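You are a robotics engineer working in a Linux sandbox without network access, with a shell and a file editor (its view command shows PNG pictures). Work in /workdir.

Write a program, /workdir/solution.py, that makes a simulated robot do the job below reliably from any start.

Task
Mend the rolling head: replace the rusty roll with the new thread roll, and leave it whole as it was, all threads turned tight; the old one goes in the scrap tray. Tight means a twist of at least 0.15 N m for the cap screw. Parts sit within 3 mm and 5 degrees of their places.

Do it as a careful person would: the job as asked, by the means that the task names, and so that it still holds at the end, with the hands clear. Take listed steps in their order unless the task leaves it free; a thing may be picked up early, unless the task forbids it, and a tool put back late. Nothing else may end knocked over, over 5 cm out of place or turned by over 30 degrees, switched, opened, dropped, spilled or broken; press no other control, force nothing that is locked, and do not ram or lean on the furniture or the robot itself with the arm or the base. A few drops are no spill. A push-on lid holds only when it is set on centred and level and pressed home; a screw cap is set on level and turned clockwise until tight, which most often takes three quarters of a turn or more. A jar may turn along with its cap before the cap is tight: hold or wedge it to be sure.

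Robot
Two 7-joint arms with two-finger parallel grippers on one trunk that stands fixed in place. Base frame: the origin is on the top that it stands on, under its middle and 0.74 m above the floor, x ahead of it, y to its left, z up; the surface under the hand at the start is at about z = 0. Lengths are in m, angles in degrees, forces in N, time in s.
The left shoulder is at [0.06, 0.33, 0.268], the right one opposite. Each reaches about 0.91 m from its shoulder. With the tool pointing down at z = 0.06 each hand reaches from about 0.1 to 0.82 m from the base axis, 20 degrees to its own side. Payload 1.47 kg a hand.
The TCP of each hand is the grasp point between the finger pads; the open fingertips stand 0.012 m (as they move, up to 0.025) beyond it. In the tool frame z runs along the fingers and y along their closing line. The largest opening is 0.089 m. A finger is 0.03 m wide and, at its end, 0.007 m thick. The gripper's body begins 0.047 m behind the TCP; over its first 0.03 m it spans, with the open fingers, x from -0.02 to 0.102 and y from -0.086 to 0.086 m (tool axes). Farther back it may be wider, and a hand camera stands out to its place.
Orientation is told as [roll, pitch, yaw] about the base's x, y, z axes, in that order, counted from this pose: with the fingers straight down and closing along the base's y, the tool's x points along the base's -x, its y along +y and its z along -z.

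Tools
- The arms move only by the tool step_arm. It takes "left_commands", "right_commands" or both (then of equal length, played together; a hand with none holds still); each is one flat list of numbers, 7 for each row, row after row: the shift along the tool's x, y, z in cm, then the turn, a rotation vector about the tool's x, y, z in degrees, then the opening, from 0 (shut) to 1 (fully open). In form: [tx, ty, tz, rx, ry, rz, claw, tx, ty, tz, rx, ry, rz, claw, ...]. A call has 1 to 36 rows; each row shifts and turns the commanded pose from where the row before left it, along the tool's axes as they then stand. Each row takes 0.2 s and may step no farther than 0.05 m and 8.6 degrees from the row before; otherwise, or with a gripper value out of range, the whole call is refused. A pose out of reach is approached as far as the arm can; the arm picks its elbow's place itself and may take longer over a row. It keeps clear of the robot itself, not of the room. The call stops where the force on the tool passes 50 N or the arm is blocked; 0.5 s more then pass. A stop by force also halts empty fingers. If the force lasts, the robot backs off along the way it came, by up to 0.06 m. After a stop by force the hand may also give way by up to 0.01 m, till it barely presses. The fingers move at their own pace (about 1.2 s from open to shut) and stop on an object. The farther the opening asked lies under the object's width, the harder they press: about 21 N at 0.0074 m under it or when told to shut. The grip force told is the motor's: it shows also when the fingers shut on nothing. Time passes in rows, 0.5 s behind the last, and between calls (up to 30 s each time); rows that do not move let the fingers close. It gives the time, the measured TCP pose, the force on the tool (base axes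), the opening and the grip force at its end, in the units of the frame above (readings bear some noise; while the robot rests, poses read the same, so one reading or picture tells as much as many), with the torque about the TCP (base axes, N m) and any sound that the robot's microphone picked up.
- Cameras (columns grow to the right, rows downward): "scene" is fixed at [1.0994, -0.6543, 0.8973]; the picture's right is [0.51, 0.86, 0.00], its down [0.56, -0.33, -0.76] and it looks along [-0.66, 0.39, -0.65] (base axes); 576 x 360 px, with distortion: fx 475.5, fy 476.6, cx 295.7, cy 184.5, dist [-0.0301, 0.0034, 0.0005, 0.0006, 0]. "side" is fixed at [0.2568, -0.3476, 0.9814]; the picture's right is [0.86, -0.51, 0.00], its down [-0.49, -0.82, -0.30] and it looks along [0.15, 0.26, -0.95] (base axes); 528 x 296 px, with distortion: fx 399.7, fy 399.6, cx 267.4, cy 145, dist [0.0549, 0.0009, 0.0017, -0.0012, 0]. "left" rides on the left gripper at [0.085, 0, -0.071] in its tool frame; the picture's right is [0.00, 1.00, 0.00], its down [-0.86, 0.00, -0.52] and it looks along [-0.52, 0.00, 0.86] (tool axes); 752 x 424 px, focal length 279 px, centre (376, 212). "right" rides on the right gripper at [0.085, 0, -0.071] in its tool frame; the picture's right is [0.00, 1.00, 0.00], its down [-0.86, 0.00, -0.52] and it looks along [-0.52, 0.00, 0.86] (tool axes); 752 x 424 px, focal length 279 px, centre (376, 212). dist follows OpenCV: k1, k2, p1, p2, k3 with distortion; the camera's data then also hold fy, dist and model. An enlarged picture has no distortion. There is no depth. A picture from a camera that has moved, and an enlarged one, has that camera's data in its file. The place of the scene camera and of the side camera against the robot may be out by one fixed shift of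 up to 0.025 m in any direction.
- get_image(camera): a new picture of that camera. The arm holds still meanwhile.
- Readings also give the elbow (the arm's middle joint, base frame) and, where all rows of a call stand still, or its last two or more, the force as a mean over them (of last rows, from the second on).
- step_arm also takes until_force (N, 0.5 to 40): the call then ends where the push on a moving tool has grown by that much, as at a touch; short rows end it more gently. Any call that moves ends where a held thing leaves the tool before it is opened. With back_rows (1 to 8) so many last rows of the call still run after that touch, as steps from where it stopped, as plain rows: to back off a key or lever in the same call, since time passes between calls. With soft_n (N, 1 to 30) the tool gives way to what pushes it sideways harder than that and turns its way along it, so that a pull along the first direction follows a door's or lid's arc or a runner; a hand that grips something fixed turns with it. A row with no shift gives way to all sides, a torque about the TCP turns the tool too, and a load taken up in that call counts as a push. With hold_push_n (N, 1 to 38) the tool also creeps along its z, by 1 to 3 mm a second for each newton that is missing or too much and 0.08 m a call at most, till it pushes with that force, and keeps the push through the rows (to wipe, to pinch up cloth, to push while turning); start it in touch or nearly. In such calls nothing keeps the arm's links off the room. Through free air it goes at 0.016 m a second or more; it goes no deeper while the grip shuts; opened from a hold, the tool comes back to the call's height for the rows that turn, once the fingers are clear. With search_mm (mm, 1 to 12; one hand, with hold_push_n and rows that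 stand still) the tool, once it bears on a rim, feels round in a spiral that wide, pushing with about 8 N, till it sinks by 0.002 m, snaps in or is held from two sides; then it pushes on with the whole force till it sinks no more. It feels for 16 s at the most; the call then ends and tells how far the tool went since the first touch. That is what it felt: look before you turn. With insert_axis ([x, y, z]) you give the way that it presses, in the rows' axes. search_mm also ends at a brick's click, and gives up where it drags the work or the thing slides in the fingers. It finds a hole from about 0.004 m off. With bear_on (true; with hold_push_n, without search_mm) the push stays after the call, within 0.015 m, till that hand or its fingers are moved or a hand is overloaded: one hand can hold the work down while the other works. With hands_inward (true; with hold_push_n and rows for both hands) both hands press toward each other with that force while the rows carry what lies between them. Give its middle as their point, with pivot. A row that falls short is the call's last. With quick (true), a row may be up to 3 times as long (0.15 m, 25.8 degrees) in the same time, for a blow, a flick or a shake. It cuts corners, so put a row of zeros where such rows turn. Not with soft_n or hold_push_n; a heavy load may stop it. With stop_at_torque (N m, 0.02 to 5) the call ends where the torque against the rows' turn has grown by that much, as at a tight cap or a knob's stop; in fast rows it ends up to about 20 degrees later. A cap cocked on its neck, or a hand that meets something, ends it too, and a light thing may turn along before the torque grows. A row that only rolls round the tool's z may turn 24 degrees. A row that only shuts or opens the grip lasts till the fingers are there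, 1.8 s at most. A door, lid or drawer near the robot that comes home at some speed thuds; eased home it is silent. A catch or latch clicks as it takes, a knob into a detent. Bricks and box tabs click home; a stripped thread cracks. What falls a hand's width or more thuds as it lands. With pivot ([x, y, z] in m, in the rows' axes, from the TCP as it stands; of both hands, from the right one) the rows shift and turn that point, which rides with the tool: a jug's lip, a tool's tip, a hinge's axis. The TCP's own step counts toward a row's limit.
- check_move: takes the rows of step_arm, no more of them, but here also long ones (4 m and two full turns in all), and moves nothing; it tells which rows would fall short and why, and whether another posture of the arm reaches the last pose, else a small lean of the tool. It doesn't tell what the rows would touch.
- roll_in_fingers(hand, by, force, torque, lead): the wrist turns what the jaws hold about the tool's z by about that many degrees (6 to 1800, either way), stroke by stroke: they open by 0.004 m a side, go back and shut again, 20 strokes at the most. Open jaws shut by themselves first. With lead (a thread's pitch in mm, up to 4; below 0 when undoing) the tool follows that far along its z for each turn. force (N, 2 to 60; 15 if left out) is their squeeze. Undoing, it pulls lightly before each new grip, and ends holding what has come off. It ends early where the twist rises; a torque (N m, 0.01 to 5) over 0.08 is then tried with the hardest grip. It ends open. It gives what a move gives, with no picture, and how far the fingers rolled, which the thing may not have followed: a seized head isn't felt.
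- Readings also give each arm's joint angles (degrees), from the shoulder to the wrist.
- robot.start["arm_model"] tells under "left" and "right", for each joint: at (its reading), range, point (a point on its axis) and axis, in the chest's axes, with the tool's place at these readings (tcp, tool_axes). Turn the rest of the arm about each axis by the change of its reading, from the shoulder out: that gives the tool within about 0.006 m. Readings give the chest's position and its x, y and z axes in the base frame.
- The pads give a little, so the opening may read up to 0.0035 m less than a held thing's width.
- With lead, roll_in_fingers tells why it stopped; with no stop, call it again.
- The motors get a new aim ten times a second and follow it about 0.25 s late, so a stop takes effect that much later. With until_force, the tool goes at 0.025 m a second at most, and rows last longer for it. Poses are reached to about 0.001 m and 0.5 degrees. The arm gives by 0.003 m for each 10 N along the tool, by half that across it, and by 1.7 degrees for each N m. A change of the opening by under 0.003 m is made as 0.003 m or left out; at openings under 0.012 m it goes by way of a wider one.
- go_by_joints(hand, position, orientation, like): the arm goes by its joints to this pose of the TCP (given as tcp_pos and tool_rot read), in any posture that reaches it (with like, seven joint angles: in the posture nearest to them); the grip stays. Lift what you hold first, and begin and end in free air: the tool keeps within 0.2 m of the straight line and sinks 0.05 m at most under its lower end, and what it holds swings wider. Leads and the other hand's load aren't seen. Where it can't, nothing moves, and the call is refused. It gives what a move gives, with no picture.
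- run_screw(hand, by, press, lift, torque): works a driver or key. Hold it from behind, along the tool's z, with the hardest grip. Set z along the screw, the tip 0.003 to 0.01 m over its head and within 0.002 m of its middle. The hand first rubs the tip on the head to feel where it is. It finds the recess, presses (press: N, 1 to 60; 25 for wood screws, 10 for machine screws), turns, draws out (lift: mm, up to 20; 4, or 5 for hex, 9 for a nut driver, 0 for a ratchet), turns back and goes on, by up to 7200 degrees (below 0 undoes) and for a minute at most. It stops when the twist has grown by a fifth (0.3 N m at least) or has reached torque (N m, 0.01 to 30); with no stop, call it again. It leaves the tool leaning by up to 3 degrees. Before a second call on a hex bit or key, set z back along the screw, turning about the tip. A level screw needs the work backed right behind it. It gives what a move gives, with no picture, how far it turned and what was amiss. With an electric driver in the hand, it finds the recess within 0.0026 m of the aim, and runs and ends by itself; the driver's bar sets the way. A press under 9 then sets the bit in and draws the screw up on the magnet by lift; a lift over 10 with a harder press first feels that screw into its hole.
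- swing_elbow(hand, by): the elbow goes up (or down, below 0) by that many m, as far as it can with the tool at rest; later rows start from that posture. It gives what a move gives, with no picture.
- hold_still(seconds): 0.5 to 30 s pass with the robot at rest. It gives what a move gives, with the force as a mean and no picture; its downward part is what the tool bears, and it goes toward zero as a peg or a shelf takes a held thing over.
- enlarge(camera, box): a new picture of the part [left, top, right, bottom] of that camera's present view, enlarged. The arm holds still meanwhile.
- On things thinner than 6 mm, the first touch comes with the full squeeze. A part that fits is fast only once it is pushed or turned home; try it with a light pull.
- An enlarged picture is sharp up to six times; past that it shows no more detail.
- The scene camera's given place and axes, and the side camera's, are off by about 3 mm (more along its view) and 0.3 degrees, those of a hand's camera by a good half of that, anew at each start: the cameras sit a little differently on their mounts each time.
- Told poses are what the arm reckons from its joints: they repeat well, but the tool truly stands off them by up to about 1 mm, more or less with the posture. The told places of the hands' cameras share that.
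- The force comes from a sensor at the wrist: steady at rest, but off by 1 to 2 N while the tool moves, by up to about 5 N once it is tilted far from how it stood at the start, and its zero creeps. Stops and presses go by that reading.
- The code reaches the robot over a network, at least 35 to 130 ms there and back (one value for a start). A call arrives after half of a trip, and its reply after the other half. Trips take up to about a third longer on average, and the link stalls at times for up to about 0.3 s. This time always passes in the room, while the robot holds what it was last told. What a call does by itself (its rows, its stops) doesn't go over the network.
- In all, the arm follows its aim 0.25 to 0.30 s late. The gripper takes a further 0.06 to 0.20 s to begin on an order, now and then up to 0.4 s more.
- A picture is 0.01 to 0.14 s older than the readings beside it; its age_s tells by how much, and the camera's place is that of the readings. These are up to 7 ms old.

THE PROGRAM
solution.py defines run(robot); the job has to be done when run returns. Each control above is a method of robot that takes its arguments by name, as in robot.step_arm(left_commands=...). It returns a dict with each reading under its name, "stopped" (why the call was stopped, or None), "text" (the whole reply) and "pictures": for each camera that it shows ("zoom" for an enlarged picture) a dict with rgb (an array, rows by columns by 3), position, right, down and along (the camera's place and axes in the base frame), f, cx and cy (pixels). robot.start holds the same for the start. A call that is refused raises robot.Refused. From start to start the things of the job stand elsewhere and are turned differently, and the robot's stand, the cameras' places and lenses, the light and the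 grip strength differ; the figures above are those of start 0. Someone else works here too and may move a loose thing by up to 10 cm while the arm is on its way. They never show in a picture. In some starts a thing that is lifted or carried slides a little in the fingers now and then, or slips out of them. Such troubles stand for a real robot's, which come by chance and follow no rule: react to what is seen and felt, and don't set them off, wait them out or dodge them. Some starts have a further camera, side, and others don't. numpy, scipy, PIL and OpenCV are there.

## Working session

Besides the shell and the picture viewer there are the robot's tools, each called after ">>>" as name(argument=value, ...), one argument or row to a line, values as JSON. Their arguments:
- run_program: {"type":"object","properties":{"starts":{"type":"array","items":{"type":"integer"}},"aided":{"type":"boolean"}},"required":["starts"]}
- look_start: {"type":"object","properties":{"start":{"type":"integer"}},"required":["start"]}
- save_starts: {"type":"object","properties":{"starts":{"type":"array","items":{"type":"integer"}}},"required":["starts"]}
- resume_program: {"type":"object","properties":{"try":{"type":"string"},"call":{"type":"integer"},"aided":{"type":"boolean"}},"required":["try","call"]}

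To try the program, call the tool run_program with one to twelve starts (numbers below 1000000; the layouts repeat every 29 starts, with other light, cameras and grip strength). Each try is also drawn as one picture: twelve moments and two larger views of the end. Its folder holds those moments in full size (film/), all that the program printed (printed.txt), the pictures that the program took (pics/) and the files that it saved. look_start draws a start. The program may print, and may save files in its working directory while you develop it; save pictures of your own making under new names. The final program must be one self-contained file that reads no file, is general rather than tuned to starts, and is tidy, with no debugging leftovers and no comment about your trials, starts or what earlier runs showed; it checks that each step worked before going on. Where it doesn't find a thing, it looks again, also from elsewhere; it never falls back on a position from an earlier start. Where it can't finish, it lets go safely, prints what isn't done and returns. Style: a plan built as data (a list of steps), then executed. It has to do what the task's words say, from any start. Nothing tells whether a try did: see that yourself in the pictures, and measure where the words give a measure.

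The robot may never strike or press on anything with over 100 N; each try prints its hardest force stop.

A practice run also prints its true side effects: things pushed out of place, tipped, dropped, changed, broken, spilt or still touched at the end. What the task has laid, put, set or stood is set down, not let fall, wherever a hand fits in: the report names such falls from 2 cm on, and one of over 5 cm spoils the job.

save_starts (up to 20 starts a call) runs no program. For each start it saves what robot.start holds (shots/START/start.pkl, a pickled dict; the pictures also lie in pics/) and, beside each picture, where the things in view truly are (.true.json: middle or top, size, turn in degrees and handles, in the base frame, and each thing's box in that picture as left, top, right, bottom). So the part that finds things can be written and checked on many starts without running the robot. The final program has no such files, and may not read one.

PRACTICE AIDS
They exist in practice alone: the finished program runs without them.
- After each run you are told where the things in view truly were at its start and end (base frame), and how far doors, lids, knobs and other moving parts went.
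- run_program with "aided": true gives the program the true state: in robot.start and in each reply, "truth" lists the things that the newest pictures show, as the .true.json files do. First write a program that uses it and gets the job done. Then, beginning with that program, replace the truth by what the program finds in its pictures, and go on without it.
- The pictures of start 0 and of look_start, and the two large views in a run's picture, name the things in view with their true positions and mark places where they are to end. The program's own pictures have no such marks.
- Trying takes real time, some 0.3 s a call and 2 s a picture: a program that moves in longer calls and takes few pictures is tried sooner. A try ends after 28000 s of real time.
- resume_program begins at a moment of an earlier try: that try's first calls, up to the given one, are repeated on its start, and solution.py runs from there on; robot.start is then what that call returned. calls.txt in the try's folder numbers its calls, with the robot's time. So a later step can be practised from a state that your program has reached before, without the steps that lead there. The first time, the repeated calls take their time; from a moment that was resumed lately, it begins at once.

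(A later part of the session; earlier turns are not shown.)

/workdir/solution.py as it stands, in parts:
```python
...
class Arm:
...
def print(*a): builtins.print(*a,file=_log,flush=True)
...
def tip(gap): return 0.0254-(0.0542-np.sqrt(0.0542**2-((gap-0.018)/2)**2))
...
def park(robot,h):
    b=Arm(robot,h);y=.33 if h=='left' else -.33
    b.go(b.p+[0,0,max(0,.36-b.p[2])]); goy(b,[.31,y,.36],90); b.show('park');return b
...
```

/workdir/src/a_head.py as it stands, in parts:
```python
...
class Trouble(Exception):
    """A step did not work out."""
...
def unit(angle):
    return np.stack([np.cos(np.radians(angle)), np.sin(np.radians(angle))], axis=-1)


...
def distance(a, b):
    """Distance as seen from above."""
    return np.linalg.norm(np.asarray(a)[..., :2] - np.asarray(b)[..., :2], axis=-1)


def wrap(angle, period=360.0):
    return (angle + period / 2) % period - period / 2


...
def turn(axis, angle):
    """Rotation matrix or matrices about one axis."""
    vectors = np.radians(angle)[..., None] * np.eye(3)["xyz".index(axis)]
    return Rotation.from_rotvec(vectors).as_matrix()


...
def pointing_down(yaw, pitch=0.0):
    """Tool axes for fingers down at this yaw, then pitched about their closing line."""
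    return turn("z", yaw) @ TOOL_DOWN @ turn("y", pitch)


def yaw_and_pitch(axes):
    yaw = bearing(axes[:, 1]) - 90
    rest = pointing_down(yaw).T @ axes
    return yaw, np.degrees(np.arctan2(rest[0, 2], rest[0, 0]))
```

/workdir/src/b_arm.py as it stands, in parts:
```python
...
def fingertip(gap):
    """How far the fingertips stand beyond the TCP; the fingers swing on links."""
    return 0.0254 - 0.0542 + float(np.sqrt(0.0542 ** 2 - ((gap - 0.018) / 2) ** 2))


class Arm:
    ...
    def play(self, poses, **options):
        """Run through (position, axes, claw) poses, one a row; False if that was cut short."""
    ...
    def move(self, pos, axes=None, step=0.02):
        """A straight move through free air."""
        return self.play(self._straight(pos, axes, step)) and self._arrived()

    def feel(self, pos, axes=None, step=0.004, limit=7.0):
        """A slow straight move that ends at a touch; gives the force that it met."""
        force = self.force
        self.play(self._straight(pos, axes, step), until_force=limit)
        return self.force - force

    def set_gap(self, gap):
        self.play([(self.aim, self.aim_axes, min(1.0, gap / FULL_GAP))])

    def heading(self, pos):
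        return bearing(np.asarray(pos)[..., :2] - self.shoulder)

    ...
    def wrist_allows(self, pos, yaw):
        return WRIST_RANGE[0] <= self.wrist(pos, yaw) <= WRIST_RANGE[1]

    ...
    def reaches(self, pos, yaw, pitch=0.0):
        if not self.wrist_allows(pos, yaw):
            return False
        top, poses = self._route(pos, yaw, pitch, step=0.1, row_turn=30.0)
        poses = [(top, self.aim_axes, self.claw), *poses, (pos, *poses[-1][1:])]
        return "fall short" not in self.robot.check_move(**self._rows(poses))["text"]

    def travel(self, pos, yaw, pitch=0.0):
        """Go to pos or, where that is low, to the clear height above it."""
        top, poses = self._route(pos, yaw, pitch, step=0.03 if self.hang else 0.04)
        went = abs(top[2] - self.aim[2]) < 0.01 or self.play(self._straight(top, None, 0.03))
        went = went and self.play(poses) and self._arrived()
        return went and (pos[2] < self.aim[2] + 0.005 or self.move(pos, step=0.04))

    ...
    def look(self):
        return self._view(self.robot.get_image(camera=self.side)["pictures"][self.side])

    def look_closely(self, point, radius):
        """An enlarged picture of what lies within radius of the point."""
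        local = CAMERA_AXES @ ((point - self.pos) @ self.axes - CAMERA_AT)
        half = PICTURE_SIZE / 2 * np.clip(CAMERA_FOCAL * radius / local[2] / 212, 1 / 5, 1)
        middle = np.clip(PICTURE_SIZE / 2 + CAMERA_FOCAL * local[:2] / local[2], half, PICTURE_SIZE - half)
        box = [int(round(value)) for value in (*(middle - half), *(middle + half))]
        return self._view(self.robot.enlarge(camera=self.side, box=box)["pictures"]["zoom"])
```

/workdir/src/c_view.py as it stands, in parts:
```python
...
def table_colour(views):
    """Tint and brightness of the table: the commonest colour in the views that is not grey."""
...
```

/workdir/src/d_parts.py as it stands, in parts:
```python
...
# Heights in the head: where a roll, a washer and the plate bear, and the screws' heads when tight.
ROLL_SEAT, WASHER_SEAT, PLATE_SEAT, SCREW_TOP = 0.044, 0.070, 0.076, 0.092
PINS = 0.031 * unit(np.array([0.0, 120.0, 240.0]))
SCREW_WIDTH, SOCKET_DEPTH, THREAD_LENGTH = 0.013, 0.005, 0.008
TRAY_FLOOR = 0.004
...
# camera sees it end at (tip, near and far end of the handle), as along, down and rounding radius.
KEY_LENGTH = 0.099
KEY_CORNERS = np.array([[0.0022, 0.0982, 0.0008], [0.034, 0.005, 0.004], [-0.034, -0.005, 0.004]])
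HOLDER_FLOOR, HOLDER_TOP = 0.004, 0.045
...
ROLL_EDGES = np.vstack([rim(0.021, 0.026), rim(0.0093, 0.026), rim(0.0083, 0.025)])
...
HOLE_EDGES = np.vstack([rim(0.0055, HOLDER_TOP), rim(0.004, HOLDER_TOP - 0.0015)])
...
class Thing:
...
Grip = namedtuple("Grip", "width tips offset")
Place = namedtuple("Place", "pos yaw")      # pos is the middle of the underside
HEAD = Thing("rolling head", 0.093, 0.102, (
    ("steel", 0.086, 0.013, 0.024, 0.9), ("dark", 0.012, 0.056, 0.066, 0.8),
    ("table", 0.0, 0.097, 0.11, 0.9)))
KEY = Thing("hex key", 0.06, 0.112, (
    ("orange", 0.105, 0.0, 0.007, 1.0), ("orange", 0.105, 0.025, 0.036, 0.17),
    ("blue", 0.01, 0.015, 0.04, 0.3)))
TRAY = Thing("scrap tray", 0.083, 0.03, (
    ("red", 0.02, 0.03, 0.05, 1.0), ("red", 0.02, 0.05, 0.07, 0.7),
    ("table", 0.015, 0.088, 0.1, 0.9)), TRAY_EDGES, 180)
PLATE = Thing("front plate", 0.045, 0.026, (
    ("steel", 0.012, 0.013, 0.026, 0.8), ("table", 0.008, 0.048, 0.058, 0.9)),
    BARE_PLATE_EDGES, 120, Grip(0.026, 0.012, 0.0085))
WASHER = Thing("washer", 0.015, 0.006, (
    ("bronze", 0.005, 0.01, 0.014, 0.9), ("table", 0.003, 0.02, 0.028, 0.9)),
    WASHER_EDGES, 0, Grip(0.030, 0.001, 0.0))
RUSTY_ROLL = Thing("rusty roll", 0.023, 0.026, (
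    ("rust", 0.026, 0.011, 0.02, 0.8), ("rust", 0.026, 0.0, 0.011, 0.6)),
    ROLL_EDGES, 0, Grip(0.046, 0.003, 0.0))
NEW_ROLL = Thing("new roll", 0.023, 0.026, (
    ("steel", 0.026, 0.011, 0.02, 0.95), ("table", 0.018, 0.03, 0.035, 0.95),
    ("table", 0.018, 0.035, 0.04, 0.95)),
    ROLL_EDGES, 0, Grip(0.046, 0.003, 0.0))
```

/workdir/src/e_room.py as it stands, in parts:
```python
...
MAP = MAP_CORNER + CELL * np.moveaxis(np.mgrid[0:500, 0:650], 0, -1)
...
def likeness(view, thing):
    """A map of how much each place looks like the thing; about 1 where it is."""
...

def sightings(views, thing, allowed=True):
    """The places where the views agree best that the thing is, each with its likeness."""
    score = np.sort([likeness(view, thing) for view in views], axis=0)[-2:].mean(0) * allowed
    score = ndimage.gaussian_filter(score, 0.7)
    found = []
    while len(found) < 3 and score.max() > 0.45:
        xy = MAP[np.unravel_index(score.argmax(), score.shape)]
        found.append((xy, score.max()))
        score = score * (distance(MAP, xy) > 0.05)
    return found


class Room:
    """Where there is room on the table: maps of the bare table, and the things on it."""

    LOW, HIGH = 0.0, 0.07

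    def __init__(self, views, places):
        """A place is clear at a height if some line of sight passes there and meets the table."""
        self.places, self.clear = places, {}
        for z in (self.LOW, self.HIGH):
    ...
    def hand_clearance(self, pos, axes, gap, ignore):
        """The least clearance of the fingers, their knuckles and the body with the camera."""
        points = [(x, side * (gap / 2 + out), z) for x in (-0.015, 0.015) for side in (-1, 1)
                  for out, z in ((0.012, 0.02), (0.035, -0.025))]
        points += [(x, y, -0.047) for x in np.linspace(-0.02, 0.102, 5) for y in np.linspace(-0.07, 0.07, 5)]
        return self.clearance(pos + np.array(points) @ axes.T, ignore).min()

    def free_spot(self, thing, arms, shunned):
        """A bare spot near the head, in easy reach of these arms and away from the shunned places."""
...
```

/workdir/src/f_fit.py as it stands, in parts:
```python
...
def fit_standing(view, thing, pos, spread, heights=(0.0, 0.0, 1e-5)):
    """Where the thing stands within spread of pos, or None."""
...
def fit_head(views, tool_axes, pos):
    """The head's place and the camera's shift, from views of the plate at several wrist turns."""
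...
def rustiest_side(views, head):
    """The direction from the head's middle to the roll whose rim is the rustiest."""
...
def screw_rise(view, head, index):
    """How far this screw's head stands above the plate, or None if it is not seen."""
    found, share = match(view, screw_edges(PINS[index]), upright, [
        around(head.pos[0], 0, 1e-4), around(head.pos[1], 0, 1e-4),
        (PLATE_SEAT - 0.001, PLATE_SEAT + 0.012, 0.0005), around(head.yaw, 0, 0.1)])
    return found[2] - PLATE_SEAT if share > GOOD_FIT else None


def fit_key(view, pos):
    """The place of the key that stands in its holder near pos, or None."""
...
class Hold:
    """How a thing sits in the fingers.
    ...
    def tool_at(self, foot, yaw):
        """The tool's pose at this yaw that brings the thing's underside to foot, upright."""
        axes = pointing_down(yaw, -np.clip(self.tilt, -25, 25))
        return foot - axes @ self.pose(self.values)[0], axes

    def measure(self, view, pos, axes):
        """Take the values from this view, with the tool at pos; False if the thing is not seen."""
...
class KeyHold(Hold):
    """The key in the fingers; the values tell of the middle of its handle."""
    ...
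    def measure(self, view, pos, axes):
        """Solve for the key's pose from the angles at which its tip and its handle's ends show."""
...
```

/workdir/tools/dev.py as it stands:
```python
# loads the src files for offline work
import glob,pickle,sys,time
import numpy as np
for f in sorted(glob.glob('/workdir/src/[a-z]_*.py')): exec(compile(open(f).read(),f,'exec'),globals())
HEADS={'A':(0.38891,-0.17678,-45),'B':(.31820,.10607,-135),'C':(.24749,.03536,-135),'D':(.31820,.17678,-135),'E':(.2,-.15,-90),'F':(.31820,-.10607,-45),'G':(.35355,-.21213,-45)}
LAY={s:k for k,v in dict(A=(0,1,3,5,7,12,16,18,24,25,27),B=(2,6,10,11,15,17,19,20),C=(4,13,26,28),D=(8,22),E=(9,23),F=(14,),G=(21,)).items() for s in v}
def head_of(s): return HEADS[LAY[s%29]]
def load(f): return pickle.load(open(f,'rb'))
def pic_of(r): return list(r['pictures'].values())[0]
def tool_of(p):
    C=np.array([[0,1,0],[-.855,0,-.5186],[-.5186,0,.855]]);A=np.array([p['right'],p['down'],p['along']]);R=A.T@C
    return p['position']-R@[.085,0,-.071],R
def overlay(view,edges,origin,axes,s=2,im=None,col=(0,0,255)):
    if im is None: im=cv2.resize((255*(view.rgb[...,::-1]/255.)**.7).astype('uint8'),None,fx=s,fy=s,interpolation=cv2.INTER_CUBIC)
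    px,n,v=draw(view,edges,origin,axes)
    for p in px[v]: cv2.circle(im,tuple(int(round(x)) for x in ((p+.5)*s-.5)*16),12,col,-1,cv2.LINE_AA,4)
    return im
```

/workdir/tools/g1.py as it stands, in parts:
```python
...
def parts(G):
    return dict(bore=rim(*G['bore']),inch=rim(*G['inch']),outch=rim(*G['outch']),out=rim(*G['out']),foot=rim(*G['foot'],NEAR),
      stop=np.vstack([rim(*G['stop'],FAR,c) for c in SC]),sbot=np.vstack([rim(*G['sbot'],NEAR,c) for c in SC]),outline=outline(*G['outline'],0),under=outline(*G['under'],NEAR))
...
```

```bash
cd /workdir && sed -i 's/KEY_CORNERS = .*/KEY_CORNERS = np.array([[0.0005, 0.0985, 0.0008], [0.0345, 0.006, 0.004], [-0.0336, -0.004, 0.004]])/' src/d_parts.py && cat > src/g_hands.py <<'E'


# ---------------------------------------------------------------- finding, taking and putting

TRIES = 5
LEAN = -15.0                # a tool that leans outward reaches closer to its own base
WRISTS = np.arange(30.0, 331.0, 15.0)


class Workbench:
    """The two arms, what they know of the table, and the handling of loose parts."""

    def __init__(self, robot):
        self.arms = [Arm(robot, side) for side in SHOULDERS]
        self.arm = self.main = self.arms[0]     # the arm at work; the one that works on the head
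        self.places, self.room, self.hold = {}, None, None

    def use(self, arm):
        if not all(other.park() for other in self.arms if other is not arm):
            raise Trouble("an arm does not get out of the way")
        self.arm = arm

    def go(self, pos, yaw, pitch=0.0):
        if not (self.arm.travel(pos, yaw, pitch) or self.is_lost() or self.arm.travel(pos, yaw, pitch)):
            raise Trouble("the hand does not get to its place")

    # Finding.

    def look_around(self, pos):
        """Four views from pos, with the camera turned all round."""
        views = []
        for wrist in sorted((45, 135, 225, 315), reverse=self.arm.last_joint * self.arm.shoulder[1] > 0):
            self.go(pos, self.arm.heading(pos) + wrist)
            views.append(self.arm.look())
        if self.arm.table_colour is None:
            self.arm.table_colour = table_colour(views)
            for view in views:
                view.table = self.arm.table_colour
        return views

    def look_over_table(self, out=0.36, inward=30.0):
        """Views all round from high over each arm's half of the table."""
        views = []
        for arm in sorted(self.arms, key=lambda arm: arm is not self.arm):
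            self.use(arm)
            views += self.look_around(at(arm.shoulder + out * unit(-inward * np.sign(arm.shoulder[1])), LOOKOUT_HEIGHT))
        return views

    def spot(self, thing, views, near=None):
        """Note where the views show the thing, if they do; other things' places do not count."""
        allowed = np.min([distance(MAP, arm.shoulder) for arm in self.arms], axis=0) < 0.72
        if near is not None:
            allowed &= distance(MAP, near) < 0.16
        if thing.grip:
            allowed &= distance(MAP, self.places[HEAD].pos) > 0.06
        xy = sighting(views, thing, allowed)
        if xy is not None:
            self.places[thing] = Place(at(xy, 0.0), self.places.get(thing, Place(None, 0.0)).yaw)
        return xy is not None

    def search(self, thing):
        """Look for a thing that is not where it was: first from above that place, then everywhere."""
        arm, pos = self.arm, self.places[thing].pos
        out = np.clip(distance(pos, arm.shoulder), 0.25, 0.55)
        found = self.spot(thing, self.look_around(at(arm.shoulder + out * unit(arm.heading(pos)), 0.33)))
        if not found and not self.hold:
            found = self.spot(thing, self.look_over_table())
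            self.use(arm)
        if not found:
            raise Trouble(f"the {thing.name} is nowhere to be seen")

    # Choosing how to turn the hand.

    def best_yaw(self, pos_at, yaws, gap, ignore, pitch=0.0):
        """The yaw, of these, at which the hand reaches pos_at(yaw) with the most room; or None."""
        arm = self.arm
        wrist_now = arm.wrist(arm.aim, yaw_and_pitch(arm.aim_axes)[0])

        def cost(yaw):
            room = self.room.hand_clearance(pos_at(yaw), pointing_down(yaw, pitch), gap, ignore)
            wrist = arm.wrist(pos_at(yaw), yaw)
            return -min(room, 0.03) + 2e-5 * abs(wrist - 180) + 1e-5 * abs(wrist - wrist_now)

        yaws = sorted((yaw for yaw in yaws if arm.wrist_allows(pos_at(yaw), yaw)), key=cost)
        return next((yaw for yaw in yaws[:5] if arm.reaches(pos_at(yaw), yaw, pitch)), None)

    def yaws_at(self, thing, place):
        """The tool yaws at which the fingers fit on the thing at this place."""
        if thing.period:
            return place.yaw + np.arange(0, 360, thing.period)
        if place.pos[2] >= ROLL_SEAT:
            return place.yaw + np.array([0, 180])
        return self.arm.heading(place.pos) + WRISTS

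    @staticmethod
    def grip_pos(thing, place, yaw, pitch=0.0):
        """Where the TCP stands to take the thing."""
        fingers = pointing_down(yaw, pitch)[:, 2]
        tips = thing.grip.tips + 0.015 * abs(np.sin(np.radians(pitch)))
        return (place.pos + at(thing.grip.offset * unit(yaw), tips)
                - fingertip(thing.grip.width) * fingers + 0.01 * at(fingers, 0.0))

    def choose_grip(self, thing):
        """Yaw and pitch for taking the thing; turns to the other arm if the main one falls short."""
        place = self.places[thing]
        ignore = [thing, HEAD] if place.pos[2] >= ROLL_SEAT else [thing]
        for arm in sorted(self.arms, key=lambda arm: arm is not self.main):
            self.use(arm)
            leaning = [(LEAN, arm.heading(place.pos) + np.array([180, 170, 190]))] * (thing.edges is ROLL_EDGES)
            for pitch, yaws in [(0.0, self.yaws_at(thing, place))] + leaning:
                yaw = self.best_yaw(lambda yaw: self.grip_pos(thing, place, yaw, pitch), yaws,
                                    thing.grip.width + 0.012, ignore, pitch)
                if yaw is not None:
                    return yaw, pitch
        raise Trouble(f"the {thing.name} is out of reach")

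    # Taking.

    def is_lost(self):
        return bool(self.hold) and self.arm.gap < self.hold.thing.grip.width - 0.005

    def check_hold(self):
        """Measure how the held thing sits; False if it has left the fingers."""
        arm, hold = self.arm, self.hold
        for _ in range(2):
            if self.is_lost():
                break
            view = arm.look_closely(arm.pos + arm.axes @ (hold.values[:3] + [0, 0, 0.012]), hold.thing.radius + 0.02)
            if hold.measure(view, arm.pos, arm.axes):
                break
        arm.hang = hold.pose(hold.values)[0][2] + 0.01
        if self.is_lost():
            self.places[hold.thing] = Place(at(arm.pos, 0.0), self.places[hold.thing].yaw)
            self.hold, arm.hang = None, 0.0
        return bool(self.hold)

    def home_in(self, thing, gap):
        """Bring the open hand just above a thing that stands on the table; its yaw and pitch, or None."""
        yaw, pitch = self.choose_grip(thing)
        arm, was = self.arm, self.places[thing]
        self.go(self.grip_pos(thing, was, yaw, pitch), yaw, pitch)
        arm.set_gap(gap)
        if not self.spot(thing, [arm.look()], near=was.pos):
            self.search(thing)
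            return None
        pos = self.places[thing].pos
        if distance(pos, was.pos) > 0.015:
            return None
        arm.move(at(self.grip_pos(thing, was._replace(pos=pos), yaw, pitch), 0.095))
        place = fit_standing(arm.look_closely(pos + thing.height * UP, thing.radius + 0.015), thing, pos, 0.008)
        if place is None:
            return None
        if thing.period:
            place = place._replace(yaw=was.yaw + wrap(place.yaw - was.yaw, thing.period))
            yaw += place.yaw - was.yaw
        self.places[thing] = place
        return yaw, pitch

    def try_to_take(self, thing):
        on_pin = self.places[thing].pos[2] >= ROLL_SEAT
        gap = thing.grip.width + (0.007 if on_pin or thing is PLATE else 0.014)
        grip = self.choose_grip(thing) if on_pin else self.home_in(thing, gap)
        if grip is None:
            return False
        arm, place = self.arm, self.places[thing]
        pos, axes = self.grip_pos(thing, place, *grip), pointing_down(*grip)
        if on_pin:
            self.go(pos, *grip)
            arm.set_gap(gap)
        arm.move(pos + (thing.height + 0.012) * UP, axes)
        arm.feel(pos, axes)
        if arm.pos[2] < pos[2] + 0.002:
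            arm.set_gap(0.0)
        if abs(arm.gap - thing.grip.width) > 0.003:
            self.let_go(gap)
            return False
        top = (place.pos + thing.height * UP - arm.pos) @ arm.axes
        self.hold = Hold(thing, np.array([*top, -grip[1], place.yaw - grip[0] if thing.period else 0.0]))
        rise = max(0.015, PIN_TOP + 0.008 - place.pos[2] + 0.005 * (thing is PLATE)) if on_pin else 0.015
        arm.feel(pos + rise * UP, axes, limit=14.0)
        if not self.is_lost() and arm.pos[2] < pos[2] + rise - 0.003:
            arm.feel(pos, axes)
            self.let_go(gap)
            return False
        if not self.check_hold():
            self.places[thing] = place
        return bool(self.hold)

    def take(self, thing):
        for _ in range(2 * TRIES):
            if self.try_to_take(thing):
                return
        raise Trouble(f"the {thing.name} cannot be picked up")

    # Putting.

    def let_go(self, gap):
        """Open the fingers this far and draw them up clear."""
        self.arm.set_gap(gap)
        self.hold, self.arm.hang = None, 0.0
        self.arm.move(at(self.arm.aim, max(self.arm.aim[2], CLEAR_HEIGHT + 0.026)), step=0.015)

    def carry_to(self, place, ignore):
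        """Carry the held thing to above this place; the tool's yaw there, or None if it is lost."""
        hold, thing = self.hold, self.hold.thing
        yaws = [place.yaw - hold.values[4]] if thing is PLATE and place.pos[2] else self.yaws_at(thing, place)
        yaw = self.best_yaw(lambda yaw: hold.tool_at(place.pos, yaw)[0], yaws, thing.grip.width + 0.008,
                            [thing, *ignore], -np.clip(hold.tilt, -25, 25))
        if yaw is None:
            raise Trouble(f"the {thing.name} cannot be brought to its place")
        self.go(hold.tool_at(place.pos, yaw)[0], yaw, -np.clip(hold.tilt, -25, 25))
        return yaw if self.check_hold() else None

    def lower(self, foot, yaw, hover, step=0.003):
        """Lower the held thing, slowly from this height on; how far short of foot it stops."""
        arm = self.arm
        pos, axes = self.hold.tool_at(foot, yaw)
        if arm.aim[2] > pos[2] + hover + 0.027:
            arm.move(pos + (hover + 0.025) * UP, axes, step=0.015)
        arm.feel(pos + hover * UP, axes, step=0.005)
        if not self.check_hold():
            return None
        pos, axes = self.hold.tool_at(foot, yaw)
        if np.linalg.norm(pos + hover * UP - arm.aim) > 0.0004:
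            arm.move(pos + hover * UP, axes, step=0.005)
        arm.feel(pos - 0.0015 * UP, axes, step=step, limit=11.0)
        return arm.pos[2] - pos[2] if not self.is_lost() or self.check_hold() else None

    def try_to_set_down(self, place, ignore=()):
        """Set the held thing on the table or in the tray; False if it is lost or something is in the way."""
        thing = self.hold.thing
        yaw = self.carry_to(place, ignore)
        short = None if yaw is None else self.lower(place.pos, yaw, 0.012)
        if short is None:
            return False
        if short > 0.008:
            self.arm.move(self.arm.aim + 0.03 * UP, step=0.01)
            return False
        self.places[thing] = Place(place.pos, yaw + self.hold.values[4])
        self.let_go(thing.grip.width + 0.008)
        return True

    def set_aside(self):
        """Set the held thing on a free spot of the table that the main arm reaches."""
        thing, shunned = self.hold.thing, []
        while self.hold and len(shunned) < TRIES:
            shunned.append(self.room.free_spot(thing, {self.arm, self.main}, shunned))
            self.try_to_set_down(Place(shunned[-1], self.places[thing].yaw))
        if self.hold:
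            raise Trouble(f"there is no free spot for the {thing.name}")

    def take_squarely(self, thing):
        """Have the thing upright in the main hand, setting it down and taking it anew if need be."""
        for _ in range(TRIES):
            if not self.hold:
                self.take(thing)
            if self.arm is self.main and abs(self.hold.tilt) < 8:
                return
            self.set_aside()
        raise Trouble(f"the {thing.name} does not sit squarely in the fingers")
E
cat > src/h_job.py <<'E'


# ---------------------------------------------------------------- the job

PINCH_GAP, PINCH_TIPS, PINCH_OFFSET, PINCH_SWING = 0.0175, 0.0862, 0.0095, 62.0
STIFF = 0.08                # N m: a screw that resists so much is not running freely
TIGHT, TIGHTEN_TO = 0.25, 0.35      # N m: the least that is taken for tight, and the aim
UNDO, DO_UP = 1, -1


class Job(Workbench):
    """The steps of the plan."""

    def pin(self, index, z=0.0):
        """Pin 0 is the rusty roll's."""
        head = self.places[HEAD]
        return at(head.pos[:2] + turn("z", head.yaw)[:2, :2] @ PINS[index], z)

    def seat(self, thing):
        head = self.places[HEAD]
        if thing is PLATE:
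            return Place(at(head.pos, PLATE_SEAT), head.yaw)
        return Place(self.pin(0, WASHER_SEAT if thing is WASHER else ROLL_SEAT), head.yaw)

    # Looking.

    def survey(self):
        views, things = [], (HEAD, KEY, TRAY, NEW_ROLL)
        for out, inward in ((0.36, 30.0), (0.3, 0.0), (0.45, 50.0)):
            views += self.look_over_table(out, inward)
            missing = next((thing for thing in things if not self.spot(thing, views)), None)
            if not missing:
                break
        else:
            raise Trouble(f"the {missing.name} is nowhere to be seen")
        self.room = Room(views, self.places)
        self.main = min(self.arms, key=lambda arm: max(
            abs(distance(self.places[thing].pos, arm.shoulder) - 0.41) + margin
            for thing, margin in ((HEAD, 0.06), (KEY, 0.0))))

    def measure_head(self):
        """Place the head, and the camera on its hand, from close views at four turns of the wrist."""
        self.use(self.main)
        arm = self.arm
        arm.set_gap(FULL_GAP)
        for _ in range(3):
            pos, views, tool_axes = self.places[HEAD].pos, [], []
            for wrist in sorted((60, 140, 220, 300), reverse=arm.last_joint * arm.shoulder[1] > 0):
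                self.go(pos, arm.heading(pos) + wrist)
                views.append(arm.look_closely(at(pos, PLATE_SEAT + 0.014), 0.05))
                tool_axes.append(arm.axes)
            fit = fit_head(views, tool_axes, pos)
            if fit:
                break
            self.search(HEAD)
        else:
            raise Trouble("the head's front plate cannot be made out")
        head, shift = fit
        arm.camera_shift = arm.camera_shift + shift
        for view, axes in zip(views, tool_axes):
            view.eye = view.eye + axes @ shift
        self.places[HEAD] = head._replace(yaw=rustiest_side(views, head))
        self.places.update({thing: self.seat(thing) for thing in (RUSTY_ROLL, WASHER, PLATE)})

    def look_at_head(self, wrist=None):
        arm, pos = self.arm, self.places[HEAD].pos
        yaw = yaw_and_pitch(arm.aim_axes)[0]
        self.go(pos, arm.heading(pos) + (wrist or np.clip(arm.wrist(arm.aim, yaw), *WRIST_RANGE)))
        return arm.look_closely(at(pos, PLATE_SEAT), 0.06)

    def is_seated(self, thing):
        seat = self.seat(thing)
        for wrist in (None, 120, 240):
            self.arm.set_gap(FULL_GAP)
            place = fit_standing(self.look_at_head(wrist), thing, seat.pos, 0.003, (-0.002, 0.01, 0.002))
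            if place:
                return np.linalg.norm(place.pos - seat.pos) < 0.002
        return False

    def is_screw_down(self, index):
        rises = (screw_rise(self.look_at_head(wrist), self.places[HEAD], index) for wrist in (None, 120, 240))
        return any(rise is not None and rise < 0.001 for rise in rises)

    # Screws, by the fingers.

    def twist(self, index, rest):
        """The torque on the hand about this screw, counted from the (force, moment) at rest."""
        force, moment = self.arm.force - rest[0], self.arm.moment - rest[1]
        return float((moment + np.cross(self.arm.pos - self.pin(index), force))[2])

    def spin(self, index, way, most_strokes):
        """Turn a screw stroke by stroke.  Tells how that ended: "free", "stiff" or "turning".

        The pads hold the head near their edge so that they swing clear of the plate's boss.
        Each stroke ends with a light pull when undoing, and with a light push otherwise.
        """
        arm, screw, outward = self.arm, self.pin(index), self.places[HEAD].yaw + 120 * index
        yaw = min(outward, outward + 180, key=lambda yaw: abs(arm.wrist(screw, yaw) - 180))
        ajar, draw_by = PINCH_GAP / FULL_GAP, 0.003 if way == UNDO else -0.0015

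        def pose(swing, lift=0.0):
            pos = screw[:2] + PINCH_OFFSET * unit(outward + swing)
            return at(pos, PINCH_TIPS + fingertip(SCREW_WIDTH) + lift), pointing_down(yaw + swing)

        self.go(pose(0)[0], yaw)
        arm.set_gap(PINCH_GAP)
        arm.move(*pose(0, 0.02))
        arm.feel(*pose(0))
        if arm.pos[2] > pose(0)[0][2] + 0.002:
            self.let_go(PINCH_GAP)
            raise Trouble("the fingers do not get down beside the screw")
        rest, swing, end, stiff = (arm.force, arm.moment), 0.0, "turning", 0
        for _ in range(most_strokes):
            back = [(*pose(angle), ajar) for angle in np.linspace(swing, -way * PINCH_SWING, 7)]
            forth = [(*pose(way * PINCH_SWING * (2 * share - 1), draw_by * share), 0.0) for share in np.linspace(0, 1, 7)]
            swing = way * PINCH_SWING
            if not arm.play([(arm.aim, arm.aim_axes, ajar), *back[1:], back[-1], *forth], quick=True):
                break
            stiff = stiff + 1 if -way * self.twist(index, rest) > STIFF else 0
            if stiff == (2 if way == UNDO else 1):
                end = "stiff"
                break
            if way == UNDO and not stiff and arm.force[2] - rest[0][2] > -2.0 and arm.gap > SCREW_WIDTH - 0.004:
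                end = "free"
                break
        arm.play([(*pose(swing), 0.0)] * 2)
        self.let_go(PINCH_GAP)
        return end

    def undo_screw(self, index):
        for _ in range(3):
            end = self.spin(index, UNDO, 24)
            if end == "free":
                rise = screw_rise(self.look_at_head(), self.places[HEAD], index)
                if rise is None or rise > THREAD_LENGTH - 0.002:
                    return
            if end == "stiff":
                self.turn_with_key(index, UNDO)
                self.put_key_back()
        raise Trouble("the screw does not come out")

    def spin_in_screw(self, index):
        for _ in range(3):
            self.spin(index, DO_UP, 24)
            if self.is_screw_down(index):
                return
            self.spin(index, UNDO, 24)
        raise Trouble("the screw does not run in")

    # Parts.

    def lay_aside(self, thing):
        self.take(thing)
        self.set_aside()

    def find_tray(self):
        """The middle of the tray's floor, as seen from beside it."""
        arm = self.arm
        for _ in range(TRIES):
            was = self.places[TRAY].pos
            yaw = self.best_yaw(lambda yaw: at(was[:2] + 0.06 * unit(yaw), 0.17), arm.heading(was) + WRISTS, 0.05, [])
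            if yaw is None:
                break
            self.go(at(was[:2] + 0.06 * unit(yaw), 0.17), yaw)
            view = arm.look()
            if not self.spot(TRAY, [view], near=was):
                self.search(TRAY)
            elif distance(self.places[TRAY].pos, was) < 0.03:
                self.places[TRAY] = fit_standing(view, TRAY, self.places[TRAY].pos, 0.016) or self.places[TRAY]
                return at(self.places[TRAY].pos, TRAY_FLOOR)
        raise Trouble("the scrap tray cannot be reached")

    def is_scrapped(self):
        floor = self.find_tray()
        roll = sighting([self.arm.look()], RUSTY_ROLL, distance(MAP, floor) < 0.06)
        return roll is not None

    def scrap(self, thing):
        for _ in range(TRIES):
            if not self.hold:
                self.take(thing)
            if self.arm is not self.main:
                self.set_aside()
                continue
            floor = self.find_tray()
            if self.check_hold() and self.try_to_set_down(Place(floor, 0.0), [TRAY]) and self.is_scrapped():
                return
        raise Trouble(f"the {thing.name} does not get into the tray")

    def put_on(self, thing):
        """Fetch a part from the table and slide it onto its pin, or its pins."""
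        seat = self.seat(thing)
        hover = PIN_TOP + 0.006 - seat.pos[2] + 0.005 * (thing is PLATE)
        for attempt in range(2 * TRIES):
            self.take_squarely(thing)
            yaw = self.carry_to(seat, [HEAD, PLATE, WASHER])
            nudge = at(0.0008 * min(attempt, 1) * unit(137 * attempt), 0.0)
            short = None if yaw is None else self.lower(seat.pos + nudge, yaw, hover, step=0.002)
            if short is not None and short > 0.002:
                self.arm.feel(self.arm.aim + (hover - short) * UP, limit=14.0)
                continue
            if self.hold:
                self.places[thing] = seat
                self.let_go(thing.grip.width + 0.007)
            if self.is_seated(thing):
                self.places[thing] = seat
                return
        raise Trouble(f"the {thing.name} does not go onto its seat")

    # The key.

    def take_key(self):
        arm = self.arm
        for _ in range(TRIES):
            was = self.places[KEY]
            yaw = self.best_yaw(lambda yaw: at(was.pos, 0.18), arm.heading(was.pos) + WRISTS, 0.04, [KEY])
            if yaw is None:
                break
            self.go(at(was.pos, 0.18), yaw)
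            place = fit_key(arm.look(), was.pos)
            if place is None:
                self.search(KEY)
                continue
            self.places[KEY] = place
            pos = at(place.pos, HOLDER_FLOOR + KEY_LENGTH - KEY_DEPTH)
            yaw = self.best_yaw(lambda yaw: pos, place.yaw + np.array([0, 180]), 0.04, [KEY])
            if yaw is None:
                break
            self.go(at(pos, 0.18), yaw)
            arm.set_gap(0.04)
            place = fit_key(arm.look(), place.pos)
            if place is None:
                continue
            yaw += wrap(place.yaw - yaw, 180)
            pos, self.places[KEY] = at(place.pos, pos[2]), Place(place.pos, yaw)
            arm.move(pos + 0.05 * UP, pointing_down(yaw))
            arm.feel(pos, step=0.005)
            if arm.pos[2] < pos[2] + 0.012:
                arm.set_gap(0.0)
            if abs(arm.gap - KEY.grip.width) > 0.004:
                self.let_go(0.04)
                continue
            self.hold = KeyHold(KEY, np.array([0.0, 0.0, arm.pos[2] - HOLDER_FLOOR - KEY_LENGTH, 0.0, 0.0]))
            arm.hang = KEY_LENGTH + 0.01
            arm.feel(arm.aim + (HOLDER_TOP + 0.005) * UP, step=0.005, limit=14.0)
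            if not self.is_lost():
                return
            self.let_go(0.04)
        raise Trouble("the hex key cannot be picked up")

    def measure_key(self):
        """Measure how the key sits, with bare table behind its tip."""
        arm, shunned = self.arm, []
        while len(shunned) < TRIES:
            shunned.append(self.room.free_spot(WASHER, [arm], shunned))
            yaw = arm.heading(shunned[-1]) + np.clip(arm.wrist(arm.aim, yaw_and_pitch(arm.aim_axes)[0]), 60, 300)
            self.go(at(shunned[-1][:2] - 0.065 * unit(yaw), 0.24), yaw)
            if self.is_lost():
                self.hold, arm.hang = None, 0.0
                raise Trouble("the hex key has dropped")
            if self.hold.measure(arm.look_closely(arm.pos + 0.005 * UP * -1, 0.06), arm.pos, arm.axes):
                arm.hang = self.hold.pose(self.hold.values)[0][2] + 0.01
                return True
        return False

    def put_key_back(self):
        arm, place = self.arm, self.places[KEY]
        for attempt in range(2 * TRIES):
            if not self.hold:
                return
            self.measure_key()
            self.go(self.hold.tool_at(at(place.pos, CLEAR_HEIGHT), place.yaw)[0], place.yaw, -self.hold.tilt)
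            hole = fit_standing(arm.look_closely(at(place.pos, HOLDER_TOP), 0.025), HOLE, place.pos, 0.008) or place
            nudge = 0.0015 * min(attempt, 1 + attempt / 4) * unit(place.yaw + 180 * attempt)
            pos, axes = self.hold.tool_at(at(hole.pos[:2] + nudge, HOLDER_FLOOR), place.yaw)
            arm.move(pos + (HOLDER_TOP + 0.025) * UP, axes)
            arm.feel(pos - 0.002 * UP, axes, limit=10.0)
            if arm.pos[2] < pos[2] + 0.028:
                self.let_go(0.04)
                if not fit_key(arm.look(), place.pos):
                    raise Trouble("the hex key does not stand in its holder")
                return
            arm.move(arm.aim + 0.03 * UP, step=0.01)
        raise Trouble("the hex key does not go back into its holder")

    def try_key(self, index, way, nudge):
        """Set the key on a screw and turn it under a light push; True if that did its work."""
        arm, screw = self.arm, self.pin(index, SCREW_TOP)
        yaw = arm.heading(screw) + 180 - 75 * way
        screw = screw + at(nudge * unit(yaw), 0.0)

        def pose(angle, depth=SOCKET_DEPTH):
            return self.hold.tool_at(screw - depth * UP, yaw + way * angle)

        def twist():
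            return -way * self.twist(index, rest)

        self.go(pose(0)[0], yaw, -self.hold.tilt)
        arm.move(*pose(0, -0.028))
        rest = arm.force, arm.moment
        arm.feel(*pose(0, -0.003))
        done = arm.pos[2] < pose(0, -0.003)[0][2] + 0.002
        if done:
            arm.move(*pose(0), step=0.003)
            arm.play([(*pose(angle), 0.0) for angle in np.arange(4, 145, 4)],
                     stop_at_torque=0.8 if way == UNDO else TIGHT)
            angle = way * wrap(yaw_and_pitch(arm.axes)[0] - yaw)
            for _ in range(8 * (way == DO_UP)):
                if not STIFF < twist() < TIGHTEN_TO:
                    break
                angle += 4
                arm.play([(*pose(angle), 0.0)])
            sunk = arm.pos[2] < pose(angle)[0][2] + 0.003
            done = sunk and (angle > 120 if way == UNDO else twist() > TIGHT)
            arm.play([(*pose(angle - 8), 0.0)] * 2)
        arm.feel(arm.aim + 0.02 * UP, step=0.005, limit=14.0)
        return done

    def turn_with_key(self, index, way):
        for attempt in range(2 * TRIES):
            if not self.hold:
                self.take_key()
            sits_well = self.measure_key() and self.hold.values[2] < 0.016 and abs(self.hold.tilt) < 6
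            if not sits_well:
                self.put_key_back()
            elif self.try_key(index, way, 0.0012 * (0, 0, 1, -1, 2, -2)[attempt % 6]):
                return
        raise Trouble("the key does not turn the screw")

    def tighten_screw(self, index):
        self.turn_with_key(index, DO_UP)

    # The end.

    def inspect(self):
        if not (self.is_seated(PLATE) and all(self.is_screw_down(index) for index in range(3))):
            raise Trouble("the plate or a screw is not home")

    def clear_hands(self):
        if not self.arm.park():
            raise Trouble("the arm does not draw back")

    def leave_safely(self):
        """After a failure: put down what is held, and draw back."""
        try:
            if self.hold and self.hold.thing is KEY:
                self.put_key_back()
            elif self.hold:
                self.set_aside()
        except Trouble:
            if self.hold:
                self.arm.feel(at(self.arm.aim, 0.02), step=0.005)
                self.let_go(self.hold.thing.grip.width + 0.012)
        self.arm.park()


SCREWS = range(3)
PLAN = [
    ("find the things on the table", Job.survey),
    ("measure the head", Job.measure_head),
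    *[(f"undo cap screw {i + 1}", Job.undo_screw, i) for i in SCREWS],
    ("lay the front plate aside", Job.lay_aside, PLATE),
    ("lay the washer aside", Job.lay_aside, WASHER),
    ("put the rusty roll in the scrap tray", Job.scrap, RUSTY_ROLL),
    ("put the new roll on", Job.put_on, NEW_ROLL),
    ("put the washer on", Job.put_on, WASHER),
    ("put the front plate on", Job.put_on, PLATE),
    *[(f"spin cap screw {i + 1} in", Job.spin_in_screw, i) for i in SCREWS],
    *[(f"tighten cap screw {i + 1}", Job.tighten_screw, i) for i in SCREWS],
    ("put the hex key back", Job.put_key_back),
    ("inspect the head", Job.inspect),
    ("draw the hand back", Job.clear_hands),
]


def run(robot):
    job = Job(robot)
    for number, (_, action, *arguments) in enumerate(PLAN):
        try:
            action(job, *arguments)
        except (Trouble, robot.Refused) as trouble:
            print(f"Stopped: {trouble}.  Not done: " + "; ".join(step[0] for step in PLAN[number:]) + ".")
            job.leave_safely()
            return
    print("The rolling head is mended.")
E
python3 - <<'E'
s=open('/workdir/src/e_room.py').read()
old=s[s.index('def sightings'):s.index('class Room')]
new='''def sighting(views, thing, allowed):
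    """The allowed place where the views agree best that the thing is, or None."""
    score = np.sort([likeness(view, thing) for view in views], axis=0)[-2:].mean(0) * allowed
    score = ndimage.gaussian_filter(score, 0.7)
    if score.max() < 0.6:
        return None
    patches, _ = ndimage.label(score > 0.95 * score.max())
    return MAP[patches == patches.flat[score.argmax()]].mean(0)


'''
s=s.replace(old,new);open('/workdir/src/e_room.py','w').write(s)
s=open('/workdir/src/d_parts.py').read()
s=s.replace('SCREW_TOP = 0.044, 0.070, 0.076, 0.092','SCREW_TOP = 0.044, 0.070, 0.076, 0.092\nPIN_TOP = 0.082')
s=s.replace('KEY_LENGTH = 0.099\n','KEY_LENGTH, KEY_DEPTH = 0.099, 0.006\n')
s=s.replace('''("blue", 0.01, 0.015, 0.04, 0.3)))''','''("blue", 0.01, 0.015, 0.04, 0.3)), grip=Grip(0.018, None, 0.0))
HOLE = Thing("key holder's hole", 0.004, HOLDER_TOP, (), HOLE_EDGES)''')
open('/workdir/src/d_parts.py','w').write(s)
E
cat > tools/trace.py <<'E'


# ================= development tracing (not part of the final program) =================
import time as _time
_log = open('log.txt', 'w'); _S = dict(depth=0, clock=0.0, n=0, pics=0, truth=[], calls=0)
def _w(*a): print('%6.1f #%d' % (_S['clock'], _S['calls']), ' ' * _S['depth'], *a, file=_log, flush=True)
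def _f(v):
    if isinstance(v, Thing): return v.name.replace(' ', '_')
    if isinstance(v, Place): return 'P(%s,%.1f)' % (_f(v.pos), v.yaw)
    if isinstance(v, np.ndarray) and v.size <= 6: return '[' + ' '.join('%.1f' % (x * 1e3 if abs(x) < 1 and i < 3 else x) for i, x in enumerate(v.ravel())) + ']'
    if isinstance(v, (float, np.floating)): return '%.4g' % v
    if isinstance(v, (tuple, list)) and len(v) < 6: return '(' + ','.join(map(_f, v)) + ')'
    if isinstance(v, (str, int, bool, np.bool_, type(None))): return str(v)
    return '_'
def _truth(name, near):
    T = [t for t in _S['truth'] if name.split()[-1] in t['name'] and 'centre' in t and (name.split()[0] == 'rusty') == ('rusty' in t['name'])]
    if not T: return None
    return min(T, key=lambda t: np.linalg.norm(np.array(t['centre']) - near))
class _Robot:
    def __init__(s, r): s._r = r; s.start = r.start; s.Refused = r.Refused
    def __getattr__(s, name):
        def call(**k):
            _S['calls'] += 1
            rep = getattr(s._r, name)(**k)
            _S['clock'] = rep.get('clock', _S['clock'])
            if rep.get('pictures') and name in ('get_image', 'enlarge'): _S['pics'] += 1; _S['truth'] = rep.get('truth', [])
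            extra = [l for l in rep['text'].split('\n') if l and not l.startswith(('left_', 'right_', 'chest', 'clock')) and 'joints allow' not in l and 'in reach' not in l]
            if name in ('step_arm', 'check_move') and (extra or rep.get('stopped')): _w('!', name, ' | '.join(extra)[:170])
            return rep
        return call
def _wrap(owner, name, enter=False, more=None):
    fn = getattr(owner, name) if owner else globals()[name]
    def g(*a, **k):
        args = ','.join(x for x in map(_f, a) if x != '_')
        if enter: _w('>', name, args)
        _S['depth'] += 1
        try: r = fn(*a, **k)
        finally: _S['depth'] -= 1
        if not enter or r is not None: _w(name, '' if enter else args, '->', _f(r), more(r, *a) if more else '')
        return r
    if owner: setattr(owner, name, g)
    else: globals()[name] = g
    return g
_match = match
def match(*a):
    r = _match(*a); _S['share'] = r[1]; return r
def _m_stand(r, view, thing, pos, *a):
    t = _truth(thing.name, pos); e = ''
    if t: e = 'true ' + _f(np.array([*t['centre'][:2], t['foot_top_z'][0]])) + ' tilt %s' % t['tilt']
    return 'q%.2f pic%d %s' % (_S['share'], _S['pics'], e)
def _m_hold(r, h, view, pos, axes):
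    foot, ax = h.pose(h.values); mid = pos + axes @ (foot + ax[:, 2] * (0.054 if h.thing is KEY else h.length / 2)); t = _truth(h.thing.name, mid)
    e = ' err %s tilt %s' % (_f((np.array(t['centre']) - mid) @ axes), t['tilt']) if t else ''
    return '%s %s q%.2f pic%d%s' % (h.thing.name, _f(h.values), _S.get('share', 0), _S['pics'], e)
for _n in ('try_to_take', 'set_aside', 'search', 'take_key', 'try_key', 'put_key_back', 'spin', 'find_tray', 'try_to_set_down'): _wrap(Job, _n, True)
for _n in ('lower', 'is_seated', 'is_scrapped', 'choose_grip'): _wrap(Job, _n)
_wrap(Job, 'twist', more=lambda r, j, i, rest: 'dF %s z %.1f gap %.1f' % (np.round(j.arm.force - rest[0], 1), j.arm.pos[2] * 1e3, j.arm.gap * 1e3))
_wrap(Hold, 'measure', more=_m_hold); _wrap(KeyHold, 'measure', more=_m_hold)
_wrap(None, 'fit_standing', more=_m_stand)
for _n in ('fit_head', 'fit_key'): _wrap(None, _n)
_wrap(None, 'screw_rise', more=lambda *a: 'q%.2f' % _S['share'])
_wrap(None, 'sighting', more=lambda *a: 'pic%d' % _S['pics'])
_feel = Arm.feel
def _feel2(arm, pos, *a, **k):
    r = _feel(arm, pos, *a, **k); _w('feel', _f(pos), 'miss', _f(arm.pos - pos), 'dF', np.round(r, 1), 'gap %.1f' % (arm.gap * 1e3)); return r
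Arm.feel = _feel2
def _step(name, action):
    def g(job, *a):
        _w('==', name); return action(job, *a)
    return g
PLAN[:] = [(s[0], _step(s[0], s[1]), *s[2:]) for s in PLAN]
_run = run
def run(robot):
    try: _run(_Robot(robot))
    finally: _w('END')
E
cat > tools/build.sh <<'E'
#!/bin/bash
# build.sh [final|extra files]
cd /workdir
if [ "$1" = final ]; then cat src/[a-z]_*.py > solution.py; else cat src/[a-z]_*.py tools/trace.py "$@" > solution.py; fi
python3 -c "import ast;ast.parse(open('solution.py').read())" && wc -l solution.py
E
chmod +x tools/build.sh; tools/build.sh; cd /tmp && python3 -c "exec(open('/workdir/solution.py').read())"; cd /workdir
```

```text
1456 solution.py
```

>>> run_program(
  starts=[0,6],
  aided=true,
)

```text
start 0: the program ran to its end; ended at 665 s after 354 calls; force stops 0; side effects: none; picture: runs/017_start0/film.png
truly, at the start (base frame, m): thread roll middle [0.233, -0.257, 0.013], turned 141.0 degrees; bronze thrust washer middle [0.367, -0.199, 0.073], turned -45.0 degrees; thread roll middle [0.419, -0.185, 0.057], turned -45.0 degrees; bronze thrust washer middle [0.419, -0.185, 0.073], turned -45.0 degrees; thread roll middle [0.381, -0.147, 0.057], turned -45.0 degrees; bronze thrust washer middle [0.381, -0.147, 0.073], turned -45.0 degrees; front plate middle [0.383, -0.182, 0.089], turned -45.0 degrees; cap screw middle [0.367, -0.199, 0.082], turned -45.0 degrees; cap screw middle [0.419, -0.185, 0.082], turned -45.0 degrees; cap screw middle [0.381, -0.147, 0.082], turned -45.0 degrees; rusty roll middle [0.367, -0.199, 0.057], turned -45.0 degrees; scrap tray top [0.226, -0.005, 0.004], turned -47.0 degrees; leaflet middle [0.615, -0.003, 0.133], turned -54.0 degrees; tee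 handled hex key middle [0.555, -0.301, 0.058], turned -45.0 degrees; scrap tray middle [0.226, -0.005, 0.015], turned -47.0 degrees
truly, at the end (base frame, m): thread roll middle [0.367, -0.199, 0.057], turned -82.0 degrees; bronze thrust washer middle [0.385, -0.033, 0.003], turned 27.0 degrees; thread roll middle [0.419, -0.185, 0.057], turned -45.0 degrees; bronze thrust washer middle [0.419, -0.185, 0.073], turned -45.0 degrees; thread roll middle [0.381, -0.147, 0.057], turned -45.0 degrees; bronze thrust washer middle [0.381, -0.147, 0.073], turned -45.0 degrees; front plate middle [0.345, -0.337, 0.013], turned -165.0 degrees; cap screw middle [0.339, -0.315, 0.011], turned -59.0 degrees; cap screw middle [0.325, -0.367, 0.011], turned -114.0 degrees; cap screw middle [0.376, -0.353, 0.011], turned -155.0 degrees; rusty roll middle [0.226, -0.003, 0.017], turned -27.0 degrees; scrap tray top [0.226, -0.005, 0.004], turned -47.0 degrees
Stopped: the new roll does not go onto its seat.  Not done: put the new roll on; put the washer on; put the front plate on; spin cap screw 1 in; spin cap screw 2 in; spin cap screw 3 in; tighten cap screw 1; tighten cap screw 2; tighten cap screw 3; put the hex key back; inspect the head; draw the hand back.

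start 6: the program ran to its end; ended at 563 s after 236 calls; force stops 0; side effects: none; picture: runs/017_start6/film.png
truly, at the start (base frame, m): thread roll middle [0.425, 0.211, 0.013], turned -44.0 degrees; bronze thrust washer middle [0.296, 0.128, 0.073], turned -135.0 degrees; thread roll middle [0.31, 0.076, 0.057], turned -135.0 degrees; bronze thrust washer middle [0.31, 0.076, 0.073], turned -135.0 degrees; thread roll middle [0.348, 0.114, 0.057], turned -135.0 degrees; bronze thrust washer middle [0.348, 0.114, 0.073], turned -135.0 degrees; front plate middle [0.313, 0.111, 0.089], turned -135.0 degrees; cap screw middle [0.296, 0.128, 0.082], turned -135.0 degrees; cap screw middle [0.31, 0.076, 0.082], turned -135.0 degrees; cap screw middle [0.348, 0.114, 0.082], turned -135.0 degrees; rusty roll middle [0.296, 0.128, 0.057], turned -135.0 degrees; scrap tray top [0.315, 0.326, 0.004], turned 34.0 degrees; tee handled hex key middle [0.194, -0.06, 0.058], turned -135.0 degrees; scrap tray middle [0.315, 0.326, 0.015], turned 34.0 degrees; leaflet middle [0.594, -0.046, 0.133], turned -137.0 degrees
truly, at the end (base frame, m): thread roll middle [0.425, 0.211, 0.013], turned -44.0 degrees; bronze thrust washer middle [0.346, -0.036, 0.003], turned 157.0 degrees; thread roll middle [0.31, 0.076, 0.057], turned -135.0 degrees; bronze thrust washer middle [0.31, 0.076, 0.073], turned -135.0 degrees; thread roll middle [0.348, 0.114, 0.057], turned -135.0 degrees; bronze thrust washer middle [0.348, 0.114, 0.073], turned -135.0 degrees; front plate middle [0.485, 0.123, 0.013], turned -135.0 degrees; cap screw middle [0.47, 0.14, 0.011], turned -65.0 degrees; cap screw middle [0.484, 0.089, 0.011], turned -99.0 degrees; cap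 screw middle [0.522, 0.127, 0.011], turned -81.0 degrees; rusty roll middle [0.163, 0.102, 0.013], turned 69.0 degrees; scrap tray top [0.315, 0.326, 0.004], turned 34.0 degrees
Stopped: the scrap tray cannot be reached.  Not done: put the rusty roll in the scrap tray; put the new roll on; put the washer on; put the front plate on; spin cap screw 1 in; spin cap screw 2 in; spin cap screw 3 in; tighten cap screw 1; tighten cap screw 2; tighten cap screw 3; put the hex key back; inspect the head; draw the hand back.
```

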